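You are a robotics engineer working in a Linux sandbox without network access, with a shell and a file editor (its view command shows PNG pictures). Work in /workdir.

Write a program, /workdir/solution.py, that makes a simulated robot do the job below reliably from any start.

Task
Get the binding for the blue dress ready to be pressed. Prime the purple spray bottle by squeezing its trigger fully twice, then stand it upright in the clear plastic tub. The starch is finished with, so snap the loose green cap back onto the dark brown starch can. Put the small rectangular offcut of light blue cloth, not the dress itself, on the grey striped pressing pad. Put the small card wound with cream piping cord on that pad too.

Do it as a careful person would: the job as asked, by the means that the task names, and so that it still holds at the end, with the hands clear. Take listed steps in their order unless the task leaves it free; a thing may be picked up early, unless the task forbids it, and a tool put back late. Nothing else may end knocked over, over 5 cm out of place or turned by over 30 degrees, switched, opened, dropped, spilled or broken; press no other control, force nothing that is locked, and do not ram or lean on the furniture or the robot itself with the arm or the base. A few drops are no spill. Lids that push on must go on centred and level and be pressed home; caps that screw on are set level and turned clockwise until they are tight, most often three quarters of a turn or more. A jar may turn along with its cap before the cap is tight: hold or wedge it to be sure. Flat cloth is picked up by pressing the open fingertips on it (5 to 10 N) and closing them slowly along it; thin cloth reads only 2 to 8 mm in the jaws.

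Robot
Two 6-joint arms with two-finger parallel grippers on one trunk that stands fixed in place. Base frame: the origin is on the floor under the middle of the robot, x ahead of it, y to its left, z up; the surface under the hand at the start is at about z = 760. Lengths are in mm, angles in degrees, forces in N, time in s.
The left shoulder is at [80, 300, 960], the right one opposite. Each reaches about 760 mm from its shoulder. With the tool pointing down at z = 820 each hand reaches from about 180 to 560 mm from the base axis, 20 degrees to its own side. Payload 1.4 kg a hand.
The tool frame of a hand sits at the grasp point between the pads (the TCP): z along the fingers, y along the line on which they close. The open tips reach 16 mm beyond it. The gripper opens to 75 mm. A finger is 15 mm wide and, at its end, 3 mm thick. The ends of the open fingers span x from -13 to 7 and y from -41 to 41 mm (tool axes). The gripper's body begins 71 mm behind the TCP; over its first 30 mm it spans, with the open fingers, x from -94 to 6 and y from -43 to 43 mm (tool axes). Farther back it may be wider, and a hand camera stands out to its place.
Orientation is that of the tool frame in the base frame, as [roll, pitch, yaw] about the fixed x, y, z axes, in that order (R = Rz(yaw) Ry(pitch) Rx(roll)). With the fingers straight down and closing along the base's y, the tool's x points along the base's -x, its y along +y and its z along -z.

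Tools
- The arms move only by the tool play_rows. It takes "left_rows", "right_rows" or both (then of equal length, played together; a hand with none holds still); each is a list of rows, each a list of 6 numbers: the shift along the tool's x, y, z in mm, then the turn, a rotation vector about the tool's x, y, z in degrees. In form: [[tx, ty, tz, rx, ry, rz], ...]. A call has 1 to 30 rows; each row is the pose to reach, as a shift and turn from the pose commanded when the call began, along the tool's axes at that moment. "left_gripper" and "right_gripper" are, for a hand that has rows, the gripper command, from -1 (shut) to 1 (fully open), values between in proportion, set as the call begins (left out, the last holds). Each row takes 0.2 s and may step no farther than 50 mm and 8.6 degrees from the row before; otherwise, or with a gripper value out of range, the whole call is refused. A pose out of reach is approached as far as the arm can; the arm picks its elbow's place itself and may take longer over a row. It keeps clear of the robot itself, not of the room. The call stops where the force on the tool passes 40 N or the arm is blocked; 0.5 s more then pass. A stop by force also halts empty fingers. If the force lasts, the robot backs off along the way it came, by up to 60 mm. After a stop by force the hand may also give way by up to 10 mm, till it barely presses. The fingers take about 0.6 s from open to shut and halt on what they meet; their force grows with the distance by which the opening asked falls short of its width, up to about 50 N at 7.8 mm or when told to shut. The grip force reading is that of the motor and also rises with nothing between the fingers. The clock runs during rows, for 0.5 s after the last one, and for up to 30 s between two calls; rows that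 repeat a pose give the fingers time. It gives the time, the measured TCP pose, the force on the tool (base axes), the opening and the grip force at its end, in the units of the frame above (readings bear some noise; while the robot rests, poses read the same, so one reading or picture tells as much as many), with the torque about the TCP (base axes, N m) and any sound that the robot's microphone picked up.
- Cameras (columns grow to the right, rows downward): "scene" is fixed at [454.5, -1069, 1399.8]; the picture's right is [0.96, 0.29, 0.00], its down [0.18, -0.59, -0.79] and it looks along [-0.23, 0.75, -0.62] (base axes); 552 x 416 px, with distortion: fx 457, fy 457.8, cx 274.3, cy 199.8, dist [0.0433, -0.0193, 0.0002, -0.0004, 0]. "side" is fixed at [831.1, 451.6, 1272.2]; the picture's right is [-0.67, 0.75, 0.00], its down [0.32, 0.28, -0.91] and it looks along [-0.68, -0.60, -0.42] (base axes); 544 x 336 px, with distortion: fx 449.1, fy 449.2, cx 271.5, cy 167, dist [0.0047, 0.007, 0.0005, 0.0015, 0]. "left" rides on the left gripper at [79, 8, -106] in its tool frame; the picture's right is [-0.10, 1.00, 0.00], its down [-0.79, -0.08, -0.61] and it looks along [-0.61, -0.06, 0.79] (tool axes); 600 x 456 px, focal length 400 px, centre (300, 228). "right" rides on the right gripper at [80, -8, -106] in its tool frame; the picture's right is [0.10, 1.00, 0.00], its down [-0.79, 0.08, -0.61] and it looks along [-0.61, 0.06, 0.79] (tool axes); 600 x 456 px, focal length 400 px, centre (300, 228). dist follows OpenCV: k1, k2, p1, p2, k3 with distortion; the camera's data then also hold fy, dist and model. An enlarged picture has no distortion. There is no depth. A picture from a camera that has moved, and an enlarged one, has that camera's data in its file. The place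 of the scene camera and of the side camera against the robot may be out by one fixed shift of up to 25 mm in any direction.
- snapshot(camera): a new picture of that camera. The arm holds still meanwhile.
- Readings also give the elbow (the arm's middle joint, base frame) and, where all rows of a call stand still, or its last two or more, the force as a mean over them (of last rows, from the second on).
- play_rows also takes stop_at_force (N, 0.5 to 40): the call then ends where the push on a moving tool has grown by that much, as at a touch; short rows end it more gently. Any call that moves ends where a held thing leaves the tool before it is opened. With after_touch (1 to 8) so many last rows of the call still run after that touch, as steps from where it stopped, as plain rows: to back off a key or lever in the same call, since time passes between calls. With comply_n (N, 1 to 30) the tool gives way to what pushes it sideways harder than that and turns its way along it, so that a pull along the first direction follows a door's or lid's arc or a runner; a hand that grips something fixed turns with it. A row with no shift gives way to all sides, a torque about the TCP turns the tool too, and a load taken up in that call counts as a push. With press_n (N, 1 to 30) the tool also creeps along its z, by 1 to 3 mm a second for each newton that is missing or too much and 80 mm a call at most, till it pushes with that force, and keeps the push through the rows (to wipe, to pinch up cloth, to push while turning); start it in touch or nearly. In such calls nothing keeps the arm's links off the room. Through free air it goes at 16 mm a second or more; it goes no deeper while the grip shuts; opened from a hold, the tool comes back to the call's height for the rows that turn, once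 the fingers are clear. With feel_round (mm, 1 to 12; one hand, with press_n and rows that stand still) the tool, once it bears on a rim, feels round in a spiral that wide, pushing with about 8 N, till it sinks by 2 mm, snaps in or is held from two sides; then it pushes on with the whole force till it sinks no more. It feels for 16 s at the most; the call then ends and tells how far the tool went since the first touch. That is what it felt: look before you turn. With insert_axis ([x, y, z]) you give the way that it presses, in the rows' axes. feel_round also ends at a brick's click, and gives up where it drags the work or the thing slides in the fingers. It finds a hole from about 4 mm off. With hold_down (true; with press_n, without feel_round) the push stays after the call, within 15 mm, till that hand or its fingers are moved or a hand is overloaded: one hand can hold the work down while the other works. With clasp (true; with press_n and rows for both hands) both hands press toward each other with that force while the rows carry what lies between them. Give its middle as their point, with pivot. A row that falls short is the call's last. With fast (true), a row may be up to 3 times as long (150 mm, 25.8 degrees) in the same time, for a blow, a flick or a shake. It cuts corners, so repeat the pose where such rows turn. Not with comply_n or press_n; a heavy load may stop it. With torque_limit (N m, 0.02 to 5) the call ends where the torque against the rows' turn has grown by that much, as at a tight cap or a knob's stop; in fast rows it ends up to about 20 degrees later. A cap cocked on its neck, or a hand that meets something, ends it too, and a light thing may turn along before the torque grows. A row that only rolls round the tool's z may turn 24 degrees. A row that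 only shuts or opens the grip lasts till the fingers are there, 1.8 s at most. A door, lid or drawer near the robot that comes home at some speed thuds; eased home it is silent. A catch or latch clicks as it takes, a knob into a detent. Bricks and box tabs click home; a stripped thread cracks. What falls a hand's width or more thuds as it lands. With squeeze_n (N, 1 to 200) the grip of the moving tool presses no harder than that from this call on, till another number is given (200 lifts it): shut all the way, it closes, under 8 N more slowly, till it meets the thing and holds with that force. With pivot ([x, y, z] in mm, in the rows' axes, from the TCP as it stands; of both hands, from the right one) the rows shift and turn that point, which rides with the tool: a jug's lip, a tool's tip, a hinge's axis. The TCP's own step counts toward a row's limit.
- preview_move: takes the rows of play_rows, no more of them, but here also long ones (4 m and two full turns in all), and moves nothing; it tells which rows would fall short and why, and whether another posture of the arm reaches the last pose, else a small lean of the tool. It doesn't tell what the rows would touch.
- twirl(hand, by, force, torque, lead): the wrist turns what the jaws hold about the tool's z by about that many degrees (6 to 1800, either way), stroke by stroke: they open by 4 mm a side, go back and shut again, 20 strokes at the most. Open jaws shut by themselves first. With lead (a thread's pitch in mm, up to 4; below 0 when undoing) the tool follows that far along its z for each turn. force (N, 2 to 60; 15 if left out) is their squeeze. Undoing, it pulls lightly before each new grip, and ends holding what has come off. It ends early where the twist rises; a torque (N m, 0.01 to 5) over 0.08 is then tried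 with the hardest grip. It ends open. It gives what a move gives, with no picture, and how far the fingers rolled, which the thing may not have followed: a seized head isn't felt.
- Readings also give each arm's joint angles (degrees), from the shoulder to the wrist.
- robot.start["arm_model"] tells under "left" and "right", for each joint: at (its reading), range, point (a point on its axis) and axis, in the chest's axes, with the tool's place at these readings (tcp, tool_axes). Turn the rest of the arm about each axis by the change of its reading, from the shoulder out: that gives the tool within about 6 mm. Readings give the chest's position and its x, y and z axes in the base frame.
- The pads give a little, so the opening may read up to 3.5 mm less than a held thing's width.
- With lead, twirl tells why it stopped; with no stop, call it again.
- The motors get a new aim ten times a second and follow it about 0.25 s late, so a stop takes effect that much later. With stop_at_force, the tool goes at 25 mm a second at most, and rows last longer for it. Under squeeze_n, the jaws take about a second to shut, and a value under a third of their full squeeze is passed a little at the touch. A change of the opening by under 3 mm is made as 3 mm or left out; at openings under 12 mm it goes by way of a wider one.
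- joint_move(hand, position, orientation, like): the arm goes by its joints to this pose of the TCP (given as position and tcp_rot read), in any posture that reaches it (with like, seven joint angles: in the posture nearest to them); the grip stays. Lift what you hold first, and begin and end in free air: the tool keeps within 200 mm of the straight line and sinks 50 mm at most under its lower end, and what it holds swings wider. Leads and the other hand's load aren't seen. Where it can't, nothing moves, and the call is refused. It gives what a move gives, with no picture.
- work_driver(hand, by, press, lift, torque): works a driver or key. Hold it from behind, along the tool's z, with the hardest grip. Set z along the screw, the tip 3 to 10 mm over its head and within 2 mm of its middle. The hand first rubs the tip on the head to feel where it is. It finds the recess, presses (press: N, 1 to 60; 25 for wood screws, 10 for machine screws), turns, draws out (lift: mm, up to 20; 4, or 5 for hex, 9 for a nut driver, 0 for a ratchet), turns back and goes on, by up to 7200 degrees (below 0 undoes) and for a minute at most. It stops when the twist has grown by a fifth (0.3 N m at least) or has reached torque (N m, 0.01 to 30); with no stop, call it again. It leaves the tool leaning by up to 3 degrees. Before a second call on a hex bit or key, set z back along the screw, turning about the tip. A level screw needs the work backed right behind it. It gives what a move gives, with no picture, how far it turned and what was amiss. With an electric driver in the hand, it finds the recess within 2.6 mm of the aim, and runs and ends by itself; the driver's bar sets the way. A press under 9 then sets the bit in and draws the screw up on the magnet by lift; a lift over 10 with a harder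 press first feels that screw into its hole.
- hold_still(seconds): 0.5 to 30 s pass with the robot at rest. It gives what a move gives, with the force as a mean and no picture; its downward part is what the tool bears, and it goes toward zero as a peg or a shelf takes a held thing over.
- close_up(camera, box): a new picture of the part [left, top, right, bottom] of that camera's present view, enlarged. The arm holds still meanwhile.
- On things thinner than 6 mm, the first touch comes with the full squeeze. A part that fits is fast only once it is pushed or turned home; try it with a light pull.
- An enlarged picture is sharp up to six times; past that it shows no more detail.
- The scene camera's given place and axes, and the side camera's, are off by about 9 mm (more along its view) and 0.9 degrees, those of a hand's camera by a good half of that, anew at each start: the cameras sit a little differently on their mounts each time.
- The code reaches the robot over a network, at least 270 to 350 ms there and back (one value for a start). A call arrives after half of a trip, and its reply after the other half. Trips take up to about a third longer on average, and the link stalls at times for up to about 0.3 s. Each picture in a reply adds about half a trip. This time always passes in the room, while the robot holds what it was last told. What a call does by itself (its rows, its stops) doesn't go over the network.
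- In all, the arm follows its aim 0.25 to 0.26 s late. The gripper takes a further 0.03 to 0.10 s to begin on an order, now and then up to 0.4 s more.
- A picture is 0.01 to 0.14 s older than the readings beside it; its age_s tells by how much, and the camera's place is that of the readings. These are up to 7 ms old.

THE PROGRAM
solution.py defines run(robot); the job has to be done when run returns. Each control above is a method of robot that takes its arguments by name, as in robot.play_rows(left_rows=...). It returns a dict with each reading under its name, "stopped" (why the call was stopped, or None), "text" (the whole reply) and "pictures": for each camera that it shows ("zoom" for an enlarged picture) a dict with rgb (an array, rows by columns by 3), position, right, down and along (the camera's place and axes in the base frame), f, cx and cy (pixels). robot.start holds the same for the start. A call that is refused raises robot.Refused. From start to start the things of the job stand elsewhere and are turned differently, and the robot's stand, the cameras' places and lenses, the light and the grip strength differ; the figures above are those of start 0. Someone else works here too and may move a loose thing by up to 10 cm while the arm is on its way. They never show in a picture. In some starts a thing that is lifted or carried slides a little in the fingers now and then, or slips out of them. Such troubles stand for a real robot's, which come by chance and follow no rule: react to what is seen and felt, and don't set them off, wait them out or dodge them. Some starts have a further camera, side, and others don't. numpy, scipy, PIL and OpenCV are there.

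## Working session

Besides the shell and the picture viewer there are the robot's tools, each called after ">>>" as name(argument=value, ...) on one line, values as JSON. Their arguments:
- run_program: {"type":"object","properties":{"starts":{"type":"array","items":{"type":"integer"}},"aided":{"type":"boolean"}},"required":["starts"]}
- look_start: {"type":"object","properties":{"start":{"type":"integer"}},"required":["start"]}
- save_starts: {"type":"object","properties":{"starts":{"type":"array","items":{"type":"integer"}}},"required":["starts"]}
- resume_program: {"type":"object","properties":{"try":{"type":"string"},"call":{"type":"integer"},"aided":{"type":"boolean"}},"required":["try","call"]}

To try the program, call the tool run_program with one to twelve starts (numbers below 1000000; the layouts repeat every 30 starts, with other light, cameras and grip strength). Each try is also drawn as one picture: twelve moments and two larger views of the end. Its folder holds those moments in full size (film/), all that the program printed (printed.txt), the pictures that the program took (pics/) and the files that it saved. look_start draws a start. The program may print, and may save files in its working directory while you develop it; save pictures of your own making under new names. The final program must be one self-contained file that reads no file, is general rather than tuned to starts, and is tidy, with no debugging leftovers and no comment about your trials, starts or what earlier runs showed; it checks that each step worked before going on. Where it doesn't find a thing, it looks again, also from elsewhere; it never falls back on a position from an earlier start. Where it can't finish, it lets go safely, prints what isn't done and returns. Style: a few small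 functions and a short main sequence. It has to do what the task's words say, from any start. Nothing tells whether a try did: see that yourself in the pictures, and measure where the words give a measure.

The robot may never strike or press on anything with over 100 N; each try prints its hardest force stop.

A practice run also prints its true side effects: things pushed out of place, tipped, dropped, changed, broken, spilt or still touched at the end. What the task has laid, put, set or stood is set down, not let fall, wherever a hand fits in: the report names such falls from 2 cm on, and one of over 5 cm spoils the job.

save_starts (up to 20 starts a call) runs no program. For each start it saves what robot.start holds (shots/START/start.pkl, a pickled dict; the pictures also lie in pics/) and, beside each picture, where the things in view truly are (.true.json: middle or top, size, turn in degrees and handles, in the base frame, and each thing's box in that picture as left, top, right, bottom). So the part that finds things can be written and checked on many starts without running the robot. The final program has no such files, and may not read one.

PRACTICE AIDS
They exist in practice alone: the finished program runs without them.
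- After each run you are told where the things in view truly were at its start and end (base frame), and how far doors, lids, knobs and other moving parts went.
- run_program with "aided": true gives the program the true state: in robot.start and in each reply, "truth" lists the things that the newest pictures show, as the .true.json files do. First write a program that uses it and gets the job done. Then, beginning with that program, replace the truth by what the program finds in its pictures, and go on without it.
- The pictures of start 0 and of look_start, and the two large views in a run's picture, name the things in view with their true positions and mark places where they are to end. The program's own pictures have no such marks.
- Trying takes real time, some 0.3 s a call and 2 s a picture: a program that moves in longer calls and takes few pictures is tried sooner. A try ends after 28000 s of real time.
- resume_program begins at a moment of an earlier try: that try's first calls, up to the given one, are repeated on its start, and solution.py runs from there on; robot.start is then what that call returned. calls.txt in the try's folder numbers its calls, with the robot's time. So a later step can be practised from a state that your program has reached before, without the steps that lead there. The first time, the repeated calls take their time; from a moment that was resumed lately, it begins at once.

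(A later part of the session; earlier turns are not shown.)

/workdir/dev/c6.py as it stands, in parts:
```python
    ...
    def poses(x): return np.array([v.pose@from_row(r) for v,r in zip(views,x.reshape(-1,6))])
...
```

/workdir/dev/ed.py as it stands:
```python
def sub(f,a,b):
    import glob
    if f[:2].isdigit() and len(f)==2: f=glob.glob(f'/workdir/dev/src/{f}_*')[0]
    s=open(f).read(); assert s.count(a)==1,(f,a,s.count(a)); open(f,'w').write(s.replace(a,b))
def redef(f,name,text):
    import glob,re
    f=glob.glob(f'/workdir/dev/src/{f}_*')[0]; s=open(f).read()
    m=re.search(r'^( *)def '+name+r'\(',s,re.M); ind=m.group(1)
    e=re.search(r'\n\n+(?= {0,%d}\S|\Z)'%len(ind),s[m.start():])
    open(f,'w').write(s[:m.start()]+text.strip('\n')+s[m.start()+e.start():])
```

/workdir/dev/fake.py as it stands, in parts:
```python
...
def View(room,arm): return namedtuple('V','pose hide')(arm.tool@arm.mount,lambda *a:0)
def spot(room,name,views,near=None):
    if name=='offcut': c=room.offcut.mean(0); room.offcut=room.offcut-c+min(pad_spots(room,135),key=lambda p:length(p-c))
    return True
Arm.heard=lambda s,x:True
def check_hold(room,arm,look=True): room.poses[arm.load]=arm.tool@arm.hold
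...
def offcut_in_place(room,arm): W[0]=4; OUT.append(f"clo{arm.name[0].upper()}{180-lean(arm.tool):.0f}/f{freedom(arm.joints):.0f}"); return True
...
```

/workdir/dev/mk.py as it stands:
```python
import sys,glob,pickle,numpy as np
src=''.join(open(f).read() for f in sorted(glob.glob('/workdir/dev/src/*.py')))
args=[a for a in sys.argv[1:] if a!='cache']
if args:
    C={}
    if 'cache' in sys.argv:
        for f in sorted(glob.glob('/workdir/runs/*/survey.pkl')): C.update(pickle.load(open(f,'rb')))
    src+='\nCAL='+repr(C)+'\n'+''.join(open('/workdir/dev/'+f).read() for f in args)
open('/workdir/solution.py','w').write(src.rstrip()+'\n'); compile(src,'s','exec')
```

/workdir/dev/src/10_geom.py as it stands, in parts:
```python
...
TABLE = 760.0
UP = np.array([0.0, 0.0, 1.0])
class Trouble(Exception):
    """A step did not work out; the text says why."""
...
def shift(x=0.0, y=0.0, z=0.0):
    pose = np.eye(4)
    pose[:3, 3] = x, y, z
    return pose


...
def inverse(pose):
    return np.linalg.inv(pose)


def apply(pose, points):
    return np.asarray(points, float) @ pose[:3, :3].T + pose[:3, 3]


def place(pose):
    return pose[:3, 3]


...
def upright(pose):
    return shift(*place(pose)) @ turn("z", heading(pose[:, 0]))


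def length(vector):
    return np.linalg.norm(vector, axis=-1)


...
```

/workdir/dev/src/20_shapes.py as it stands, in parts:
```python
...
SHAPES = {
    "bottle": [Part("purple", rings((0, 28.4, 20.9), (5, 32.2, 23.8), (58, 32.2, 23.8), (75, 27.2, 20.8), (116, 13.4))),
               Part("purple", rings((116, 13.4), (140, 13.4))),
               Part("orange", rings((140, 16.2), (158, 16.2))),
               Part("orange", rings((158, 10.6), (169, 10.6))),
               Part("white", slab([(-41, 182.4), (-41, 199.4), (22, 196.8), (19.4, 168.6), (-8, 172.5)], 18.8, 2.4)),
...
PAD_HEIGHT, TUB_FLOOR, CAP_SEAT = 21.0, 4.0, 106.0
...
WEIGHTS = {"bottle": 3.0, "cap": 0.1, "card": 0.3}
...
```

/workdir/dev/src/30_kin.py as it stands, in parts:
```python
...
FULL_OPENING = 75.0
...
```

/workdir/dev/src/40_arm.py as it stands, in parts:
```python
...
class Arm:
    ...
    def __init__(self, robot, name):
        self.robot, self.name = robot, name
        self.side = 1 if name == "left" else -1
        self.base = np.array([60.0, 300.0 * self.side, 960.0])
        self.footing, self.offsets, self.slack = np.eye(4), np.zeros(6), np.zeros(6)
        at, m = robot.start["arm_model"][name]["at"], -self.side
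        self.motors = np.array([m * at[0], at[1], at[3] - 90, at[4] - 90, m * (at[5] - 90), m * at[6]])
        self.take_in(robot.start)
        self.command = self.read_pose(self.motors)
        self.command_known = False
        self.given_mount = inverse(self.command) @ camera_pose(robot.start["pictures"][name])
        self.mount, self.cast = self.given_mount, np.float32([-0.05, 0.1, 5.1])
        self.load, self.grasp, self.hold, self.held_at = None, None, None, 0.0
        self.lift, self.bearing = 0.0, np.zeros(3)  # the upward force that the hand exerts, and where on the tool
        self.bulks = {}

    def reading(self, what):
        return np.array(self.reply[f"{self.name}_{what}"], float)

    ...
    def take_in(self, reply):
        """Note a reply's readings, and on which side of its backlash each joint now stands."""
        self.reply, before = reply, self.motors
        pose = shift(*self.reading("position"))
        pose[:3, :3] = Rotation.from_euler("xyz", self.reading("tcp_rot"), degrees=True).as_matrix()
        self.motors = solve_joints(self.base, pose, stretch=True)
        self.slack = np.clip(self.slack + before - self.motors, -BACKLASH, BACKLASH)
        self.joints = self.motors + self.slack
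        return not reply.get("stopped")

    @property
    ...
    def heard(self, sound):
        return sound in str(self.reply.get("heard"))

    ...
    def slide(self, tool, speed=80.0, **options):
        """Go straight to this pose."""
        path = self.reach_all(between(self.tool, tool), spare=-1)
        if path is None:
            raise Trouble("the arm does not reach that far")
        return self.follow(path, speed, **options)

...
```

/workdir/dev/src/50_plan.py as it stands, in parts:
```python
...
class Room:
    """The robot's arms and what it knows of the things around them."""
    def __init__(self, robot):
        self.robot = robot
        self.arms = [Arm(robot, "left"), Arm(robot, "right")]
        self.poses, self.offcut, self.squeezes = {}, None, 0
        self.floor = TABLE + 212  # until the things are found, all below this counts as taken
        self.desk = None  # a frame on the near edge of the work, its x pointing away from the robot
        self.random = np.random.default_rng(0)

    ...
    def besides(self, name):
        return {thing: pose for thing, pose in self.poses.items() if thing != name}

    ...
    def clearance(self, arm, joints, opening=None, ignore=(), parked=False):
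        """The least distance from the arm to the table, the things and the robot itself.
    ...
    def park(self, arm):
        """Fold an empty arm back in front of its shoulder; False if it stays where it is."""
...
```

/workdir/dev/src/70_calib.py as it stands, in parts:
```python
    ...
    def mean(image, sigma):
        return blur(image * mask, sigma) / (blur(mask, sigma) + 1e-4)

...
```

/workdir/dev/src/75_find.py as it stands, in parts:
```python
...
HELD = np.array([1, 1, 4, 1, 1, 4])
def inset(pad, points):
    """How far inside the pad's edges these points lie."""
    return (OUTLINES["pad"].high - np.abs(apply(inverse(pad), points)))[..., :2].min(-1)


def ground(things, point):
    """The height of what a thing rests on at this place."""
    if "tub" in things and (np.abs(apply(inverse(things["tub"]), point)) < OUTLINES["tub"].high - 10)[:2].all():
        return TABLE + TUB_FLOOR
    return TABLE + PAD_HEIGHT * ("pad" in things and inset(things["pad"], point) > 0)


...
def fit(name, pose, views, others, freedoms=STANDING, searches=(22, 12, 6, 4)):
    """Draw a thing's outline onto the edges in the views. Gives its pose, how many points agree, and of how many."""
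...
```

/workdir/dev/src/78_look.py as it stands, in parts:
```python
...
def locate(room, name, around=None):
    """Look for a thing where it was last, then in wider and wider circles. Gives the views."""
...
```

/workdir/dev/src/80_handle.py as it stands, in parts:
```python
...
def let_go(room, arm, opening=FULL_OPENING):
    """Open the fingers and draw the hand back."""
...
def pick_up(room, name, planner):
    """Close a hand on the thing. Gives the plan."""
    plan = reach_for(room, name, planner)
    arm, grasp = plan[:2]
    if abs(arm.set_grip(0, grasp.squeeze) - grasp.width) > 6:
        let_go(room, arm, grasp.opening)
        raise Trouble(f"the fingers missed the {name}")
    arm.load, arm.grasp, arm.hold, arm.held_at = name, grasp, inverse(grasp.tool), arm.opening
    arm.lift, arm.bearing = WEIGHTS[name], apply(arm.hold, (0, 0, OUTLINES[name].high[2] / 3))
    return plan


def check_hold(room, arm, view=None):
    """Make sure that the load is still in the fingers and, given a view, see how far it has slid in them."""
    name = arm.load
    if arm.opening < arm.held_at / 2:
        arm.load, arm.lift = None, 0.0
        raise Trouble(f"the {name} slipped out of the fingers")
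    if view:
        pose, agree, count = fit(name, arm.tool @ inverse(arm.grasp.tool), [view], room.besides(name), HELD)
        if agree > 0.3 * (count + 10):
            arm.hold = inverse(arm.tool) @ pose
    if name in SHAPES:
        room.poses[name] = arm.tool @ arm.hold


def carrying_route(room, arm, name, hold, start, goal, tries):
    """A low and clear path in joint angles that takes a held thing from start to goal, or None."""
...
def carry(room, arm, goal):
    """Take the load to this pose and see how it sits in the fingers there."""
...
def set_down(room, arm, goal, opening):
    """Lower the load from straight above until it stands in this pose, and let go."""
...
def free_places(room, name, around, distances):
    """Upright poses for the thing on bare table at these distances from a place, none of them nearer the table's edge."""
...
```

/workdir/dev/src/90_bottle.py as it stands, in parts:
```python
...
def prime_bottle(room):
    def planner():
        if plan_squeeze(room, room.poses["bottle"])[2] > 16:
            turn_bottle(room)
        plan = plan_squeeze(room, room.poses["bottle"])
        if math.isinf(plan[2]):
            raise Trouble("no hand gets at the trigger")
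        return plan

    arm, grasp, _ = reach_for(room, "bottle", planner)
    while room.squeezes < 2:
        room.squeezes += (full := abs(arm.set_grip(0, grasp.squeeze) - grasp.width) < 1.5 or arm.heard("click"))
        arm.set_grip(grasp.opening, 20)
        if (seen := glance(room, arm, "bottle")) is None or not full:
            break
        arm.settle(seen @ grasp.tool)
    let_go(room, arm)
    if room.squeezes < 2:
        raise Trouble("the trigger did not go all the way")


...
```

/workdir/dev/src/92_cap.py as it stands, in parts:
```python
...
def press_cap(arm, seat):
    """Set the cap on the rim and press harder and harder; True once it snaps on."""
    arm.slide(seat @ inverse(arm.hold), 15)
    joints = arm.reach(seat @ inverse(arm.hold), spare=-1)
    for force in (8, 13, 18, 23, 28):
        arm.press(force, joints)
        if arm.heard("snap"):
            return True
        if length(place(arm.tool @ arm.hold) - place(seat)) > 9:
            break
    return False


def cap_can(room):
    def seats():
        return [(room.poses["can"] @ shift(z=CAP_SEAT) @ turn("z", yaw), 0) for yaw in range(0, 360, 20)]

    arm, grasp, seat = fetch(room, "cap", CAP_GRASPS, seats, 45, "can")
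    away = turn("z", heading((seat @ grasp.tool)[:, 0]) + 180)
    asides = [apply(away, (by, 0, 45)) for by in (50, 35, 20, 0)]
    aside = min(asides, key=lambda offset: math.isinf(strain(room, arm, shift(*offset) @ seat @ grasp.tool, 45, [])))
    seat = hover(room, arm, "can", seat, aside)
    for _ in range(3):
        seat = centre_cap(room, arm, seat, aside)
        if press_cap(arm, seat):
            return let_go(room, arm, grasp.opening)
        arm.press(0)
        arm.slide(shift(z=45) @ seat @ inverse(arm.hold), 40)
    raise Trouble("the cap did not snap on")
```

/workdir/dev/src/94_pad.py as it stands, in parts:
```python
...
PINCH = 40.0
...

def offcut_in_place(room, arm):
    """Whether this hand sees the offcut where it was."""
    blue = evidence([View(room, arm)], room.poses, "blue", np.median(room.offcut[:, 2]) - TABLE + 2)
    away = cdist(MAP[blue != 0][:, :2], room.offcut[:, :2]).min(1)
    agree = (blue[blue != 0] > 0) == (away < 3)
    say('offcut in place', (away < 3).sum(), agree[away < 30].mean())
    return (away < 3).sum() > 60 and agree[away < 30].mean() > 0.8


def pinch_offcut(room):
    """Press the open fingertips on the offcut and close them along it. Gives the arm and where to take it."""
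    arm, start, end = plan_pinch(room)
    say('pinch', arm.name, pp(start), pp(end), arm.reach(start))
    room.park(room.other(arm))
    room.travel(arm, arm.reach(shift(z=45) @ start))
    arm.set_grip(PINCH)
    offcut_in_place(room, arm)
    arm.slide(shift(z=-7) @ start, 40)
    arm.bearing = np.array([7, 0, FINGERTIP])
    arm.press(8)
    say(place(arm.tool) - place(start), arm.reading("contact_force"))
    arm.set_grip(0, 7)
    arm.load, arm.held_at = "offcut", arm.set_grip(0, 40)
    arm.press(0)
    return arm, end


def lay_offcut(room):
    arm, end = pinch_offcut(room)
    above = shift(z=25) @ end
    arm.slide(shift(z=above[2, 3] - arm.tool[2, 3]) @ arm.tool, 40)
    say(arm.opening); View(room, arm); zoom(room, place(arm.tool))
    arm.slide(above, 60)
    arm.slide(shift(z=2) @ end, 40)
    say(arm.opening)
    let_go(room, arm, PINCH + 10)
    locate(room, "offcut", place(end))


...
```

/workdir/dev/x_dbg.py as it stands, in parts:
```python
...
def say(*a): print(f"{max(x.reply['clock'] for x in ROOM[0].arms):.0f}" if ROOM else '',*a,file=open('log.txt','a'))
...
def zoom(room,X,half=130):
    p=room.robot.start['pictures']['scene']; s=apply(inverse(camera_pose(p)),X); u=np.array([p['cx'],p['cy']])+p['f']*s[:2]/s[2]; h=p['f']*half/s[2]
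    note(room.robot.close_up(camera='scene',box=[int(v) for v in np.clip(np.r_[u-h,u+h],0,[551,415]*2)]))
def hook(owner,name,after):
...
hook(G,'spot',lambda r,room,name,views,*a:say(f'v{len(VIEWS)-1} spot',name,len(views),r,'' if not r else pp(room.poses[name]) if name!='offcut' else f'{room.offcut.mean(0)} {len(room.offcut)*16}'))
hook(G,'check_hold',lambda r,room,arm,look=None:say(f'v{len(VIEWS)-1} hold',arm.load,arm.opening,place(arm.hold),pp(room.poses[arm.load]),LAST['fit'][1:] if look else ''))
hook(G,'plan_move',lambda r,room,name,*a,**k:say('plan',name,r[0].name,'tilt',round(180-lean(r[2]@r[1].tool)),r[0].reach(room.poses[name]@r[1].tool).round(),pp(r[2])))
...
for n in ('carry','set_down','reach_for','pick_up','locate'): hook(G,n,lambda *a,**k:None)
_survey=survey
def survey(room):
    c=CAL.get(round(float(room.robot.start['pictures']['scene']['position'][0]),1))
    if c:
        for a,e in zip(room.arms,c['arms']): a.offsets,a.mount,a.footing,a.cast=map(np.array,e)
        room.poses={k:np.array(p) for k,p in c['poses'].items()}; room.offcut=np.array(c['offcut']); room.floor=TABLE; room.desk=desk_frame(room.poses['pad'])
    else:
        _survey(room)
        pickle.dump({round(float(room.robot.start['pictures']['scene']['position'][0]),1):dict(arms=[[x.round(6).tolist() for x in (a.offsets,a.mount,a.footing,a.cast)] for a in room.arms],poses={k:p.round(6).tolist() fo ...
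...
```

```bash
cd /workdir/dev; python - <<'E'
from ed import *
sub('40','''        self.take_in(robot.start)
''','''        self.sounds = ""
        self.take_in(robot.start)
''')
sub('40','''        self.joints = self.motors + self.slack
''','''        self.joints = self.motors + self.slack
        self.sounds += reply.get("heard") or ""
''')
redef('40','heard','''
    def listen(self):
        """What was heard during this arm's moves since this was last asked."""
        sounds, self.sounds = self.sounds, ""
        return sounds
''')
sub('fake.py',"Arm.heard=lambda s,x:True","Arm.listen=lambda s:'click snap'")
sub('90',' or arm.heard("click"))',' or "click" in arm.listen())')
sub('90','''    while room.squeezes < 2:
''','''    while room.squeezes < 2:
        arm.listen()
''')
sub('92','if arm.heard("snap"):','if "snap" in arm.listen():')
sub('92','''            return let_go(room, arm, grasp.opening)
''','''            room.snapped = True
            return let_go(room, arm, grasp.opening)
''')
sub('50','self.poses, self.offcut, self.squeezes = {}, None, 0','self.poses, self.offcut, self.squeezes, self.snapped = {}, None, 0, False')
sub('40','self.load, self.grasp, self.hold, self.held_at = None, None, None, 0.0','self.load, self.grasp, self.hold, self.origin, self.held_at = None, None, None, None, 0.0')
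sub('80','''    arm.lift, arm.bearing = WEIGHTS''','''    arm.origin = room.poses[name]
    arm.lift, arm.bearing = WEIGHTS''')
redef('80','check_hold','''
def check_hold(room, arm, view=None):
    """Make sure that the load is still in the fingers and, given a view, see how far it has slid in them."""
    name = arm.load
    if arm.opening < arm.held_at / 2:
        pose = upright(arm.tool @ arm.hold)
        room.poses[name] = shift(z=ground(room.poses, place(pose)) - pose[2, 3]) @ pose
        arm.load, arm.lift = None, 0.0
        raise Trouble(f"the {name} slipped out of the fingers")
    if view:
        pose, agree, count = fit(name, arm.tool @ inverse(arm.grasp.tool), [view], room.besides(name), HELD)
        if agree > 0.3 * (count + 10):
            arm.hold = inverse(arm.tool) @ pose
    room.poses[name] = arm.tool @ arm.hold
''')
sub('94','''    offcut_in_place(room, arm)
''','''    if not offcut_in_place(room, arm):
        raise Trouble("the offcut is not where it was")
''')
sub('94','''    say(place(arm.tool) - place(start), arm.reading("contact_force"))
''','')
sub('94','''    say(arm.opening); View(room, arm); zoom(room, place(arm.tool))
    arm.slide(above, 60)
    arm.slide(shift(z=2) @ end, 40)
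    say(arm.opening)
    let_go(room, arm, PINCH + 10)
    locate(room, "offcut", place(end))
''','''    if arm.opening < 0.6 or not arm.slide(above, 60):
        raise Trouble("the offcut did not stay in the fingers")
    arm.slide(shift(z=2) @ end, 40)
    let_go(room, arm, PINCH + 10)
    room.offcut = room.offcut + place(room.poses["pad"]) - room.offcut.mean(0)
''')
open('src/99_main.py','w').write('''# ---------------------------------------------------------------- the job

def primed(room):
    return room.squeezes >= 2


def stowed(room):
    return ground(room.poses, place(room.poses["bottle"])) == TABLE + TUB_FLOOR


def capped(room):
    return room.snapped and length(place(room.poses["cap"]) - apply(room.poses["can"], CAP_SEAT * UP)) < 8


def offcut_on_pad(room):
    return (inset(room.poses["pad"], room.offcut) > 0).mean() > 0.97


def card_on_pad(room):
    return inset(room.poses["pad"], place(room.poses["card"])) > 40


# Each step: what it is for, how it is done, how it is checked, and the things to look at for that.
STEPS = [("priming the spray bottle", prime_bottle, primed, ["bottle"]),
         ("standing the spray bottle in the tub", stow_bottle, stowed, ["bottle", "tub"]),
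         ("capping the starch can", cap_can, capped, ["cap", "can"]),
         ("putting the offcut on the pad", lay_offcut, offcut_on_pad, ["offcut", "pad"]),
         ("putting the card of cord on the pad", lay_card, card_on_pad, ["card", "pad"])]


def put_back(room, arm):
    """Set the load down where it came from, or on bare table near there."""
    for goal in [arm.origin, *itertools.islice(free_places(room, arm.load, place(arm.origin), (50, 100)), 6)]:
        with contextlib.suppress(Trouble):
            if arm.load:
                carry(room, arm, shift(z=16) @ goal)
                set_down(room, arm, goal, arm.grasp.opening)


def free_hands(room):
    for arm in room.arms:
        with contextlib.suppress(Trouble, room.robot.Refused):
            if arm.load in SHAPES:
                put_back(room, arm)
            if arm.load or room.clearance(arm, arm.joints) < 15:
                let_go(room, arm, min(FULL_OPENING, arm.opening + 25) if arm.load else arm.opening)


def look_again(room, names):
    views = locate(room, names[0])
    for name in names[1:]:
        if not spot(room, name, views):
            locate(room, name)


def achieve(room, step, done, names):
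    """Try a step until the pictures show that it has worked; False if it never does."""
    for attempt in range(5):
        try:
            if attempt:
                look_again(room, names)
            if not done(room):
                step(room)
                look_again(room, names)
            if done(room):
                return True
        except (Trouble, room.robot.Refused) as trouble:
            print(f"Trouble: {trouble}.")
            free_hands(room)
    return False


def run(robot):
    room = Room(robot)
    try:
        survey(room)
        undone = [title for title, *step in STEPS if not achieve(room, *step)]
    except (Trouble, robot.Refused) as trouble:
        print(f"Trouble: {trouble}.")
        undone = [title for title, *_ in STEPS]
    for arm in room.arms:
        room.park(arm)
    print(f"Not done: {'; '.join(undone)}." if undone else "All done.")
''')
sub('x_dbg.py',"_survey=survey","hook(G,'achieve',lambda r,room,step,*a:say('##',step.__name__,r))\n_survey=survey")
E
cat > lg.sh <<'E'
r=$1; shift; for s in "$@"; do echo "== $s"; grep -vE '^\s+(File|~|\^|[a-z])|^Traceback|v13 spot.*True|joints allow' /workdir/runs/${r}_start$s/log.txt | cut -c1-150; done
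E
cat > lt.sh <<'E'
for d in /workdir/runs/$1_start*; do echo "== ${d##*start} $(tail -1 $d/printed.txt)"; grep -E 'TROUBLE|False|stop |reach|leant|thud|Error|line [0-9]' $d/log.txt | cut -c1-130 | head -${2:-12}; done
E
python mk.py cache x_dbg.py
```

```text
(no output)
```

>>> run_program(starts=[0,2,15,35,38,41,48,57])

```text
start 0: the program ran to its end; ended at 282 s after 138 calls; force stops 0; side effects: none; picture: runs/014_start0/film.png
truly, at the start (base frame, mm): small spray bottle middle [378.0, -247.0, 861.0], turned 22.0 degrees; small spray bottle trigger middle [350.0, -258.0, 918.0], turned to -0.0 degrees (shut 0.0, open 20.0); notions tub top [453.0, -127.0, 764.0], turned -49.0 degrees; starch can middle [223.0, -211.0, 823.0], turned 21.0 degrees; blue offcut middle [355.0, -501.0, 761.0], its own corners [[251.0, -482.0, 761.0], [372.0, -596.0, 767.0], [451.0, -527.0, 760.0], [330.0, -411.0, 760.0]], 100% lying open; pressing pad top [122.0, -560.0, 781.0], turned -45.0 degrees; card of piping cord middle [250.0, -399.0, 775.0], turned 129.0 degrees; spray button middle [223.0, -211.0, 891.0], slid to -0.0 (shut 0.0, open 2.0); starch can cap middle [304.0, -177.0, 777.0], turned -135.0 degrees; notions tub middle [453.0, -127.0, 785.0], turned -45.0 degrees; pressing pad middle [122.0, -560.0, 772.0], turned -45.0 degrees; marker pen middle [636.0, 142.0, 769.0], turned -135.0 degrees
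truly, at the end (base frame, mm): small spray bottle middle [438.0, -128.0, 865.0], turned -16.0 degrees; small spray bottle trigger middle [409.0, -120.0, 921.0], turned to -0.0 degrees (shut 0.0, open 20.0); notions tub top [453.0, -127.0, 763.0], turned -49.0 degrees; starch can middle [223.0, -211.0, 823.0], turned 21.0 degrees; blue offcut middle [151.0, -594.0, 787.0], its own corners [[53.0, -592.0, 783.0], [203.0, -608.0, 781.0], [229.0, -580.0, 793.0], [126.0, -521.0, 781.0]], 69% lying open; pressing pad top [123.0, -560.0, 781.0], turned -45.0 degrees; card of piping cord middle [17.0, -510.0, 797.0], turned 129.0 degrees; spray button middle [223.0, -211.0, 891.0], slid to -0.0 (shut 0.0, open 2.0); starch can cap middle [223.0, -211.0, 884.0], turned -96.0 degrees; pressing pad middle [122.0, -560.0, 772.0], turned -45.0 degrees; notions tub middle [453.0, -127.0, 785.0], turned -45.0 degrees
truly, parts that move: small spray bottle trigger turns from 0 (shut) to 20 (open) degrees: -0 at the start, -0 to 20 on the way, -0 at the end; spray button slides from 0 (shut) to 2 (open) mm: -0 at the start, -0 to -0 on the way, -0 at the end; needle slides from 0 (shut) to 29 (open) mm: 2.7 at the start, 2.7 to 2.7 on the way, 2.7 at the end; stitch length dial turns from 0 (shut) to 180 (open) degrees: 0 at the start, 0 to 0 on the way, 0 at the end; stitch pattern dial turns from 0 (shut) to 90 (open) degrees: 0 at the start, 0 to 0 on the way, 0 at the end
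All done.

start 2: the program ran to its end; ended at 272 s after 147 calls; force stops 0; side effects: starch can/cap is still touched; picture: runs/014_start2/film.png
truly, at the start (base frame, mm): small spray bottle middle [512.0, 42.0, 861.0], turned -124.0 degrees; small spray bottle trigger middle [529.0, 66.0, 918.0], turned to -0.0 degrees (shut 0.0, open 20.0); notions tub top [460.0, 230.0, 764.0], turned -4.0 degrees; starch can middle [398.0, 1.0, 823.0], turned 113.0 degrees; blue offcut middle [655.0, -104.0, 761.0], its own corners [[568.0, -164.0, 761.0], [735.0, -159.0, 767.0], [741.0, -54.0, 760.0], [574.0, -57.0, 760.0]], 100% lying open; pressing pad top [533.0, -310.0, 781.0], turned 0.0 degrees; card of piping cord middle [447.0, -89.0, 775.0], turned -95.0 degrees; spray button middle [398.0, 1.0, 891.0], slid to -0.0 (shut 0.0, open 2.0); starch can cap middle [390.0, 90.0, 777.0], turned -90.0 degrees; notions tub middle [460.0, 230.0, 785.0], turned 0.0 degrees; pressing pad middle [533.0, -310.0, 772.0], turned 0.0 degrees
truly, at the end (base frame, mm): small spray bottle middle [466.0, 229.0, 865.0], turned -179.0 degrees; small spray bottle trigger middle [496.0, 229.0, 921.0], turned to -0.0 degrees (shut 0.0, open 20.0); notions tub top [460.0, 230.0, 763.0], turned -4.0 degrees; starch can middle [398.0, 1.0, 823.0], turned 114.0 degrees; blue offcut middle [655.0, -104.0, 761.0], its own corners [[568.0, -164.0, 761.0], [735.0, -159.0, 767.0], [741.0, -54.0, 760.0], [574.0, -57.0, 760.0]], 100% lying open; pressing pad top [533.0, -310.0, 781.0], turned 0.0 degrees; card of piping cord middle [447.0, -89.0, 775.0], turned -95.0 degrees; starch can cap middle [393.0, 10.0, 930.0], turned -86.0 degrees; spray button middle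 [398.0, 1.0, 891.0], slid to -0.0 (shut 0.0, open 2.0); notions tub middle [460.0, 230.0, 785.0], turned 0.0 degrees; pressing pad middle [533.0, -310.0, 772.0], turned 0.0 degrees
truly, parts that move: small spray bottle trigger turns from 0 (shut) to 20 (open) degrees: -0 at the start, -0 to 20 on the way, -0 at the end; spray button slides from 0 (shut) to 2 (open) mm: -0 at the start, -0 to -0 on the way, -0 at the end; top desk pedestal drawer slides from 0 (shut) to 455 (open) mm: 0 at the start, 0 to 0 on the way, 0 at the end
Trouble: the cap did not snap on.

start 15: the program ran to its end; ended at 333 s after 150 calls; force stops 0; side effects: none; picture: runs/014_start15/film.png
truly, at the start (base frame, mm): small spray bottle middle [441.0, 177.0, 861.0], turned -178.0 degrees; small spray bottle trigger middle [471.0, 179.0, 918.0], turned to -0.0 degrees (shut 0.0, open 20.0); notions tub top [410.0, 280.0, 764.0], turned -4.0 degrees; starch can middle [387.0, 38.0, 823.0], turned 127.0 degrees; blue offcut middle [604.0, -53.0, 762.0], its own corners [[515.0, -109.0, 761.0], [682.0, -109.0, 767.0], [690.0, -5.0, 760.0], [532.0, -8.0, 782.0]], 100% lying open; pressing pad top [483.0, -260.0, 781.0], turned 0.0 degrees; card of piping cord middle [498.0, -34.0, 775.0], turned -110.0 degrees; spray button middle [387.0, 38.0, 891.0], slid to -0.0 (shut 0.0, open 2.0); marker pen middle [350.0, 600.0, 769.0], turned -90.0 degrees; starch can cap middle [340.0, 140.0, 777.0], turned -90.0 degrees; notions tub middle [410.0, 280.0, 785.0], turned 0.0 degrees; pressing pad middle [483.0, -260.0, 772.0], turned 0.0 degrees; purple clip jaw middle [350.0, 798.0, 772.0], turned to -0.0 degrees (shut 0.0, open 32.0)
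truly, at the end (base frame, mm): small spray bottle middle [422.0, 279.0, 865.0], turned -180.0 degrees; small spray bottle trigger middle [452.0, 279.0, 921.0], turned to -0.0 degrees (shut 0.0, open 20.0); notions tub top [410.0, 280.0, 763.0], turned -4.0 degrees; starch can middle [387.0, 38.0, 823.0], turned 128.0 degrees; blue offcut middle [536.0, -275.0, 787.0], its own corners [[459.0, -318.0, 783.0], [584.0, -246.0, 781.0], [616.0, -226.0, 781.0], [462.0, -246.0, 781.0]], 71% lying open; pressing pad top [483.0, -260.0, 781.0], turned 0.0 degrees; card of piping cord middle [498.0, -34.0, 775.0], turned -110.0 degrees; spray button middle [387.0, 38.0, 891.0], slid to -0.0 (shut 0.0, open 2.0); starch can cap middle [387.0, 38.0, 884.0], turned -69.0 degrees; notions tub middle [410.0, 280.0, 785.0], turned 0.0 degrees; pressing pad middle [483.0, -260.0, 772.0], turned 0.0 degrees; marker pen middle [350.0, 600.0, 769.0], turned -90.0 degrees
truly, parts that move: small spray bottle trigger turns from 0 (shut) to 20 (open) degrees: -0 at the start, -0 to 20 on the way, -0 at the end; spray button slides from 0 (shut) to 2 (open) mm: -0 at the start, -0 to -0 on the way, -0 at the end; purple clip jaw turns from 0 (shut) to 32 (open) degrees: -0 at the start, -0 to -0 on the way, -0 at the end; bobbin cover slides from 0 (shut) to 38 (open) mm: 0 at the start, 0 to 0 on the way, 0 at the end; start button slides from 0 (shut) to 2 (open) mm: -0 at the start, -0 to -0 on the way, -0 at the end; presser foot lever turns from 0 (shut) to 20 (open) degrees: 14.6 at the start, 14.6 to 14.6 on the way, 14.6 at the end; stitch length dial turns from 0 (shut) to 180 (open) degrees: 0 at the start, 0 to 0 on the way, 0 at the end
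Trouble: the hand did not get round the card.

start 35: the program ran to its end; ended at 203 s after 95 calls; force stops 0; side effects: none; picture: runs/014_start35/film.png
truly, at the start (base frame, mm): small spray bottle middle [496.0, 36.0, 861.0], turned -109.0 degrees; small spray bottle trigger middle [506.0, 64.0, 918.0], turned to -0.0 degrees (shut 0.0, open 20.0); notions tub top [410.0, 180.0, 764.0], turned -4.0 degrees; starch can middle [333.0, -41.0, 823.0], turned 111.0 degrees; blue offcut middle [605.0, -154.0, 761.0], its own corners [[518.0, -214.0, 761.0], [685.0, -209.0, 767.0], [691.0, -104.0, 760.0], [524.0, -107.0, 760.0]], 100% lying open; pressing pad top [483.0, -360.0, 781.0], turned 0.0 degrees; card of piping cord middle [482.0, -161.0, 775.0], turned -10.0 degrees; spray button middle [333.0, -41.0, 891.0], slid to -0.0 (shut 0.0, open 2.0); starch can cap middle [340.0, 40.0, 777.0], turned -90.0 degrees; notions tub middle [410.0, 180.0, 785.0], turned 0.0 degrees; pressing pad middle [483.0, -360.0, 772.0], turned 0.0 degrees
truly, at the end (base frame, mm): small spray bottle middle [489.0, 52.0, 861.0], turned -165.0 degrees; small spray bottle trigger middle [518.0, 60.0, 918.0], turned to -0.0 degrees (shut 0.0, open 20.0); notions tub top [410.0, 180.0, 764.0], turned -4.0 degrees; starch can middle [333.0, -41.0, 823.0], turned 111.0 degrees; blue offcut middle [605.0, -154.0, 761.0], its own corners [[518.0, -214.0, 761.0], [685.0, -209.0, 767.0], [691.0, -104.0, 760.0], [524.0, -107.0, 760.0]], 100% lying open; pressing pad top [483.0, -360.0, 781.0], turned 0.0 degrees; card of piping cord middle [482.0, -161.0, 775.0], turned -10.0 degrees; spray button middle [333.0, -41.0, 891.0], slid to -0.0 (shut 0.0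, open 2.0); starch can cap middle [340.0, 40.0, 777.0], turned -90.0 degrees; notions tub middle [410.0, 180.0, 785.0], turned 0.0 degrees; pressing pad middle [483.0, -360.0, 772.0], turned 0.0 degrees
truly, parts that move: small spray bottle trigger turns from 0 (shut) to 20 (open) degrees: -0 at the start, -0 to -0 on the way, -0 at the end; spray button slides from 0 (shut) to 2 (open) mm: -0 at the start, -0 to -0 on the way, -0 at the end
Trouble: the hand did not get round the bottle.

start 38: the program ran to its end; ended at 418 s after 199 calls; force stops 0; side effects: none; picture: runs/014_start38/film.png
truly, at the start (base frame, mm): small spray bottle middle [394.0, 113.0, 861.0], turned -168.0 degrees; small spray bottle trigger middle [423.0, 119.0, 918.0], turned to -0.0 degrees (shut 0.0, open 20.0); notions tub top [360.0, 230.0, 764.0], turned -4.0 degrees; starch can middle [444.0, 18.0, 823.0], turned -41.0 degrees; blue offcut middle [555.0, -104.0, 761.0], its own corners [[468.0, -164.0, 761.0], [635.0, -159.0, 767.0], [641.0, -54.0, 760.0], [474.0, -57.0, 760.0]], 100% lying open; pressing pad top [433.0, -310.0, 781.0], turned 0.0 degrees; card of piping cord middle [364.0, -102.0, 775.0], turned -161.0 degrees; spray button middle [444.0, 18.0, 891.0], slid to -0.0 (shut 0.0, open 2.0); marker pen middle [300.0, 550.0, 769.0], turned -90.0 degrees; pressing pad middle [433.0, -310.0, 772.0], turned 0.0 degrees; starch can cap middle [290.0, 90.0, 777.0], turned -90.0 degrees; notions tub middle [360.0, 230.0, 785.0], turned 0.0 degrees; purple clip jaw middle [300.0, 748.0, 772.0], turned to -0.0 degrees (shut 0.0, open 32.0); fabric clip middle [300.0, 747.0, 764.0], turned -90.0 degrees
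truly, at the end (base frame, mm): small spray bottle middle [376.0, 227.0, 865.0], turned -179.0 degrees; small spray bottle trigger middle [406.0, 228.0, 921.0], turned to -0.0 degrees (shut 0.0, open 20.0); starch can middle [442.0, 16.0, 823.0], turned -40.0 degrees; blue offcut middle [493.0, -323.0, 786.0], its own corners [[428.0, -359.0, 783.0], [535.0, -273.0, 781.0], [525.0, -243.0, 780.0], [434.0, -321.0, 782.0]], 63% lying open; pressing pad top [432.0, -310.0, 781.0], turned 0.0 degrees; card of piping cord middle [362.0, -275.0, 795.0], turned -159.0 degrees; notions tub middle [360.0, 230.0, 785.0], turned 0.0 degrees; pressing pad middle [432.0, -310.0, 772.0], turned 0.0 degrees; marker pen middle [300.0, 550.0, 769.0], turned -90.0 degrees; spray button middle [442.0, 16.0, 891.0], slid to -0.0 (shut 0.0, open 2.0); starch can cap middle [442.0, 16.0, 884.0], turned -131.0 degrees
truly, parts that move: small spray bottle trigger turns from 0 (shut) to 20 (open) degrees: -0 at the start, -0 to 20 on the way, -0 at the end; spray button slides from 0 (shut) to 2 (open) mm: -0 at the start, -0 to -0 on the way, -0 at the end; purple clip jaw turns from 0 (shut) to 32 (open) degrees: -0 at the start, -0 to -0 on the way, -0 at the end
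All done.

start 41: the program ran to its end; ended at 434 s after 208 calls; force stops 0; side effects: none; picture: runs/014_start41/film.png
truly, at the start (base frame, mm): small spray bottle middle [530.0, 55.0, 861.0], turned 86.0 degrees; small spray bottle trigger middle [528.0, 25.0, 918.0], turned to -0.0 degrees (shut 0.0, open 20.0); notions tub top [460.0, 280.0, 764.0], turned -4.0 degrees; starch can middle [357.0, -1.0, 823.0], turned 131.0 degrees; blue offcut middle [655.0, -54.0, 761.0], its own corners [[568.0, -114.0, 761.0], [735.0, -109.0, 767.0], [741.0, -4.0, 760.0], [574.0, -7.0, 760.0]], 100% lying open; pressing pad top [533.0, -260.0, 781.0], turned 0.0 degrees; card of piping cord middle [524.0, -58.0, 775.0], turned -86.0 degrees; spray button middle [357.0, -1.0, 891.0], slid to -0.0 (shut 0.0, open 2.0); starch can cap middle [390.0, 140.0, 777.0], turned -90.0 degrees; notions tub middle [460.0, 280.0, 785.0], turned 0.0 degrees; pressing pad middle [533.0, -260.0, 772.0], turned 0.0 degrees
truly, at the end (base frame, mm): small spray bottle middle [452.0, 276.0, 865.0], turned 0.0 degrees; small spray bottle trigger middle [422.0, 276.0, 921.0], turned to -0.0 degrees (shut 0.0, open 20.0); notions tub top [460.0, 280.0, 763.0], turned -4.0 degrees; starch can middle [357.0, -1.0, 823.0], turned 131.0 degrees; blue offcut middle [593.0, -255.0, 788.0], its own corners [[541.0, -332.0, 785.0], [632.0, -206.0, 780.0], [631.0, -185.0, 780.0], [525.0, -242.0, 781.0]], 53% lying open; pressing pad top [533.0, -260.0, 781.0], turned 0.0 degrees; card of piping cord middle [577.0, -45.0, 775.0], turned -95.0 degrees; starch can cap middle [357.0, -1.0, 884.0], turned -130.0 degrees; notions tub middle [460.0, 280.0, 785.0], turned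 0.0 degrees; pressing pad middle [533.0, -260.0, 772.0], turned 0.0 degrees
truly, parts that move: small spray bottle trigger turns from 0 (shut) to 20 (open) degrees: -0 at the start, -0 to 20 on the way, -0 at the end; spray button slides from 0 (shut) to 2 (open) mm: -0 at the start, -0 to -0 on the way, -0 at the end; top desk pedestal drawer slides from 0 (shut) to 455 (open) mm: 0 at the start, 0 to 0 on the way, 0 at the end; bobbin cover slides from 0 (shut) to 38 (open) mm: 0 at the start, 0 to 0 on the way, 0 at the end; reverse lever slides from 0 (shut) to 12 (open) mm: -0 at the start, -0 to -0 on the way, -0 at the end; feed dog slides from -3 (shut) to 3 (open) mm: -0.1 at the start, -0.1 to -0.1 on the way, -0.1 at the end; needle slides from 0 (shut) to 29 (open) mm: 2.6 at the start, 2.6 to 2.6 on the way, 2.6 at the end; presser foot lever turns from 0 (shut) to 20 (open) degrees: 14.1 at the start, 14.1 to 14.1 on the way, 14.1 at the end
Trouble: the hand did not get round the card.

start 48: the program ran to its end; ended at 337 s after 179 calls; force stops 0; side effects: starch can/cap is still touched; picture: runs/014_start48/film.png
truly, at the start (base frame, mm): small spray bottle middle [533.0, 96.0, 861.0], turned 50.0 degrees; small spray bottle trigger middle [514.0, 73.0, 918.0], turned to -0.0 degrees (shut 0.0, open 20.0); notions tub top [460.0, 230.0, 764.0], turned -4.0 degrees; starch can middle [374.0, -1.0, 823.0], turned -66.0 degrees; blue offcut middle [655.0, -104.0, 761.0], its own corners [[568.0, -164.0, 761.0], [735.0, -159.0, 767.0], [741.0, -54.0, 760.0], [574.0, -57.0, 760.0]], 100% lying open; pressing pad top [533.0, -310.0, 781.0], turned 0.0 degrees; card of piping cord middle [492.0, -108.0, 775.0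], turned 20.0 degrees; spray button middle [374.0, -1.0, 891.0], slid to -0.0 (shut 0.0, open 2.0); marker pen middle [400.0, 550.0, 769.0], turned -90.0 degrees; starch can cap middle [390.0, 90.0, 777.0], turned -90.0 degrees; pressing pad middle [533.0, -310.0, 772.0], turned 0.0 degrees; notions tub middle [460.0, 230.0, 785.0], turned 0.0 degrees
truly, at the end (base frame, mm): small spray bottle middle [449.0, 227.0, 865.0], turned 0.0 degrees; small spray bottle trigger middle [419.0, 227.0, 921.0], turned to -0.0 degrees (shut 0.0, open 20.0); starch can middle [374.0, -1.0, 823.0], turned -66.0 degrees; blue offcut middle [655.0, -104.0, 761.0], its own corners [[568.0, -164.0, 761.0], [735.0, -159.0, 767.0], [741.0, -54.0, 760.0], [574.0, -57.0, 760.0]], 100% lying open; pressing pad top [533.0, -310.0, 781.0], turned 0.0 degrees; card of piping cord middle [492.0, -108.0, 775.0], turned 20.0 degrees; starch can cap middle [362.0, 25.0, 931.0], turned -88.0 degrees; spray button middle [374.0, -1.0, 891.0], slid to -0.0 (shut 0.0, open 2.0); notions tub middle [460.0, 230.0, 785.0], turned 0.0 degrees; pressing pad middle [533.0, -310.0, 772.0], turned 0.0 degrees
truly, parts that move: small spray bottle trigger turns from 0 (shut) to 20 (open) degrees: -0 at the start, -0 to 20 on the way, -0 at the end; spray button slides from 0 (shut) to 2 (open) mm: -0 at the start, -0 to 1.5 on the way, -0 at the end
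Trouble: the cap did not snap on.

start 57: the program ran to its end; ended at 103 s after 43 calls; force stops 0; side effects: linen spray trigger was pressed out of turn; picture: runs/014_start57/film.png
truly, at the start (base frame, mm): small spray bottle middle [511.0, 36.0, 861.0], turned -5.0 degrees; small spray bottle trigger middle [481.0, 38.0, 918.0], turned to -0.0 degrees (shut 0.0, open 20.0); notions tub top [460.0, 230.0, 764.0], turned -4.0 degrees; starch can middle [394.0, -53.0, 823.0], turned -91.0 degrees; blue offcut middle [655.0, -104.0, 761.0], its own corners [[568.0, -164.0, 761.0], [735.0, -159.0, 767.0], [741.0, -54.0, 760.0], [574.0, -57.0, 760.0]], 100% lying open; pressing pad top [533.0, -310.0, 781.0], turned 0.0 degrees; card of piping cord middle [486.0, -34.0, 775.0], turned 180.0 degrees; spray button middle [394.0, -53.0, 891.0], slid to -0.0 (shut 0.0, open 2.0); starch can cap middle [390.0, 90.0, 777.0], turned -90.0 degrees; notions tub middle [460.0, 230.0, 785.0], turned 0.0 degrees; pressing pad middle [533.0, -310.0, 772.0], turned 0.0 degrees
truly, at the end (base frame, mm): small spray bottle middle [503.0, 38.0, 861.0], turned -8.0 degrees; small spray bottle trigger middle [473.0, 43.0, 918.0], turned to -0.0 degrees (shut 0.0, open 20.0); starch can middle [394.0, -53.0, 823.0], turned -91.0 degrees; blue offcut middle [655.0, -104.0, 761.0], its own corners [[568.0, -164.0, 761.0], [735.0, -159.0, 767.0], [741.0, -54.0, 760.0], [574.0, -57.0, 760.0]], 100% lying open; pressing pad top [533.0, -310.0, 781.0], turned 0.0 degrees; card of piping cord middle [486.0, -34.0, 775.0], turned 180.0 degrees; starch can cap middle [390.0, 90.0, 777.0], turned -90.0 degrees; spray button middle [394.0, -53.0, 891.0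], slid to -0.0 (shut 0.0, open 2.0); notions tub middle [460.0, 230.0, 785.0], turned 0.0 degrees; pressing pad middle [533.0, -310.0, 772.0], turned 0.0 degrees
truly, parts that move: small spray bottle trigger turns from 0 (shut) to 20 (open) degrees: -0 at the start, -0 to 20 on the way, -0 at the end; spray button slides from 0 (shut) to 2 (open) mm: -0 at the start, -0 to -0 on the way, -0 at the end; top desk pedestal drawer slides from 0 (shut) to 455 (open) mm: 0 at the start, 0 to 0 on the way, 0 at the end
Trouble: the trigger did not go all the way.
```

```bash
cd /workdir/dev; bash lt.sh 014
```

```text
== 0 All done.
72 v11 glance right tub False [ 441.1 -135.2  759.8] y134 l0.0 (0, 0)
147 v22 glance right can False [ 209.8 -216.5  758.1] y0 l0.0 (11, 56)
150 v23 glance right can False [ 209.7 -216.5  757.7] y0 l0.0 (12, 81)
222 v28 spot offcut 2 False 
== 15 Trouble: the hand did not get round the card.
73 v11 glance left tub False [414.2 273.9 757.3] y180 l0.0 (0, 0)
248 v30 glance right card False [507.6 -13.8 737.6] y72 l1.8 (32, 105)
272 v33 glance right card False [505.7 -21.8 748.8] y70 l3.7 (50, 82)
292 v36 glance right card False [505.7 -22.2 747.9] y70 l3.9 (58, 83)
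317 v40 glance right card False [510.8  -8.3 736.2] y86 l1.9 (33, 102)
332 TROUBLE in reach_for the hand did not get round the card
  File "solution.py", line 1622, in run
  File "solution.py", line 1560, in run
  File "solution.py", line 1584, in g
  File "solution.py", line 1552, in achieve
  File "solution.py", line 1525, in free_hands
NameError: name 'contextlib' is not defined. Did you forget to import 'contextlib'?
== 2 Trouble: the cap did not snap on.
127 v15 glance left tub False [454.6 226.4 757.1] y-1 l0.0 (2, 2)
  File "solution.py", line 1622, in run
  File "solution.py", line 1560, in run
  File "solution.py", line 1584, in g
  File "solution.py", line 1552, in achieve
  File "solution.py", line 1525, in free_hands
NameError: name 'contextlib' is not defined. Did you forget to import 'contextlib'?
== 35 Trouble: the hand did not get round the bottle.
130   stop right stopped in row 3 (right hand): the force on the tool changed by as much as was asked; the commanded pose now l
151   stop right stopped in row 3 (right hand): the force on the tool changed by as much as was asked; the commanded pose now l
172   stop right stopped in row 3 (right hand): the force on the tool changed by as much as was asked; the commanded pose now l
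193   stop right stopped in row 3 (right hand): the force on the tool changed by as much as was asked; the commanded pose now l
202 TROUBLE in reach_for the hand did not get round the bottle
  File "solution.py", line 1622, in run
  File "solution.py", line 1560, in run
  File "solution.py", line 1584, in g
  File "solution.py", line 1552, in achieve
  File "solution.py", line 1525, in free_hands
NameError: name 'contextlib' is not defined. Did you forget to import 'contextlib'?
== 38 All done.
71 v13 spot bottle 14 False 
200 v31 glance left tub False [355.8 228.2 762.3] y179 l0.1 (0, 0)
== 41 Trouble: the hand did not get round the card.
204 v29 glance left tub False [462.  271.3 758.2] y-0 l0.1 (0, 0)
362 v47 glance right card False [526.5 -37.5 760.7] y82 l0.0 (4, 82)
382 v50 glance right card False [578.9 -26.5 748.1] y85 l4.9 (37, 75)
401 v53 glance right card False [578.2 -27.1 748.2] y86 l4.3 (36, 75)
421 v56 glance right card False [579.2 -25.4 747.9] y84 l4.9 (32, 74)
434 TROUBLE in reach_for the hand did not get round the card
  File "solution.py", line 1622, in run
  File "solution.py", line 1560, in run
  File "solution.py", line 1584, in g
  File "solution.py", line 1552, in achieve
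  File "solution.py", line 1525, in free_hands
NameError: name 'contextlib' is not defined. Did you forget to import 'contextlib'?
== 48 Trouble: the cap did not snap on.
197 v29 glance left tub False [452.6 224.2 759.8] y-0 l0.0 (0, 0)
274 v41 glance left can False [370.7  -5.  757.9] y-0 l1.0 (31, 127)
288 v42 glance left can False [366.5   3.  759.4] y0 l0.0 (0, 0)
291 v43 glance left can False [367.    2.2 751.1] y0 l0.0 (5, 19)
296 v45 glance left can False [367.3   4.  748. ] y0 l0.2 (31, 115)
314 v46 glance left can False [363.9   7.5 759.4] y0 l0.0 (0, 0)
319 v48 glance left can False [364.9  19.6 764.9] y-0 l1.1 (15, 88)
322 v49 glance left can False [366.5   4.4 748.2] y0 l1.5 (30, 127)
  File "solution.py", line 1622, in run
  File "solution.py", line 1560, in run
  File "solution.py", line 1584, in g
  File "solution.py", line 1552, in achieve
== 57 Trouble: the trigger did not go all the way.
98 v16 glance left bottle False [509.7  26.8 761.3] y-6 l3.0 (85, 316)
  File "solution.py", line 1622, in run
  File "solution.py", line 1560, in run
  File "solution.py", line 1584, in g
  File "solution.py", line 1552, in achieve
  File "solution.py", line 1525, in free_hands
NameError: name 'contextlib' is not defined. Did you forget to import 'contextlib'?
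```

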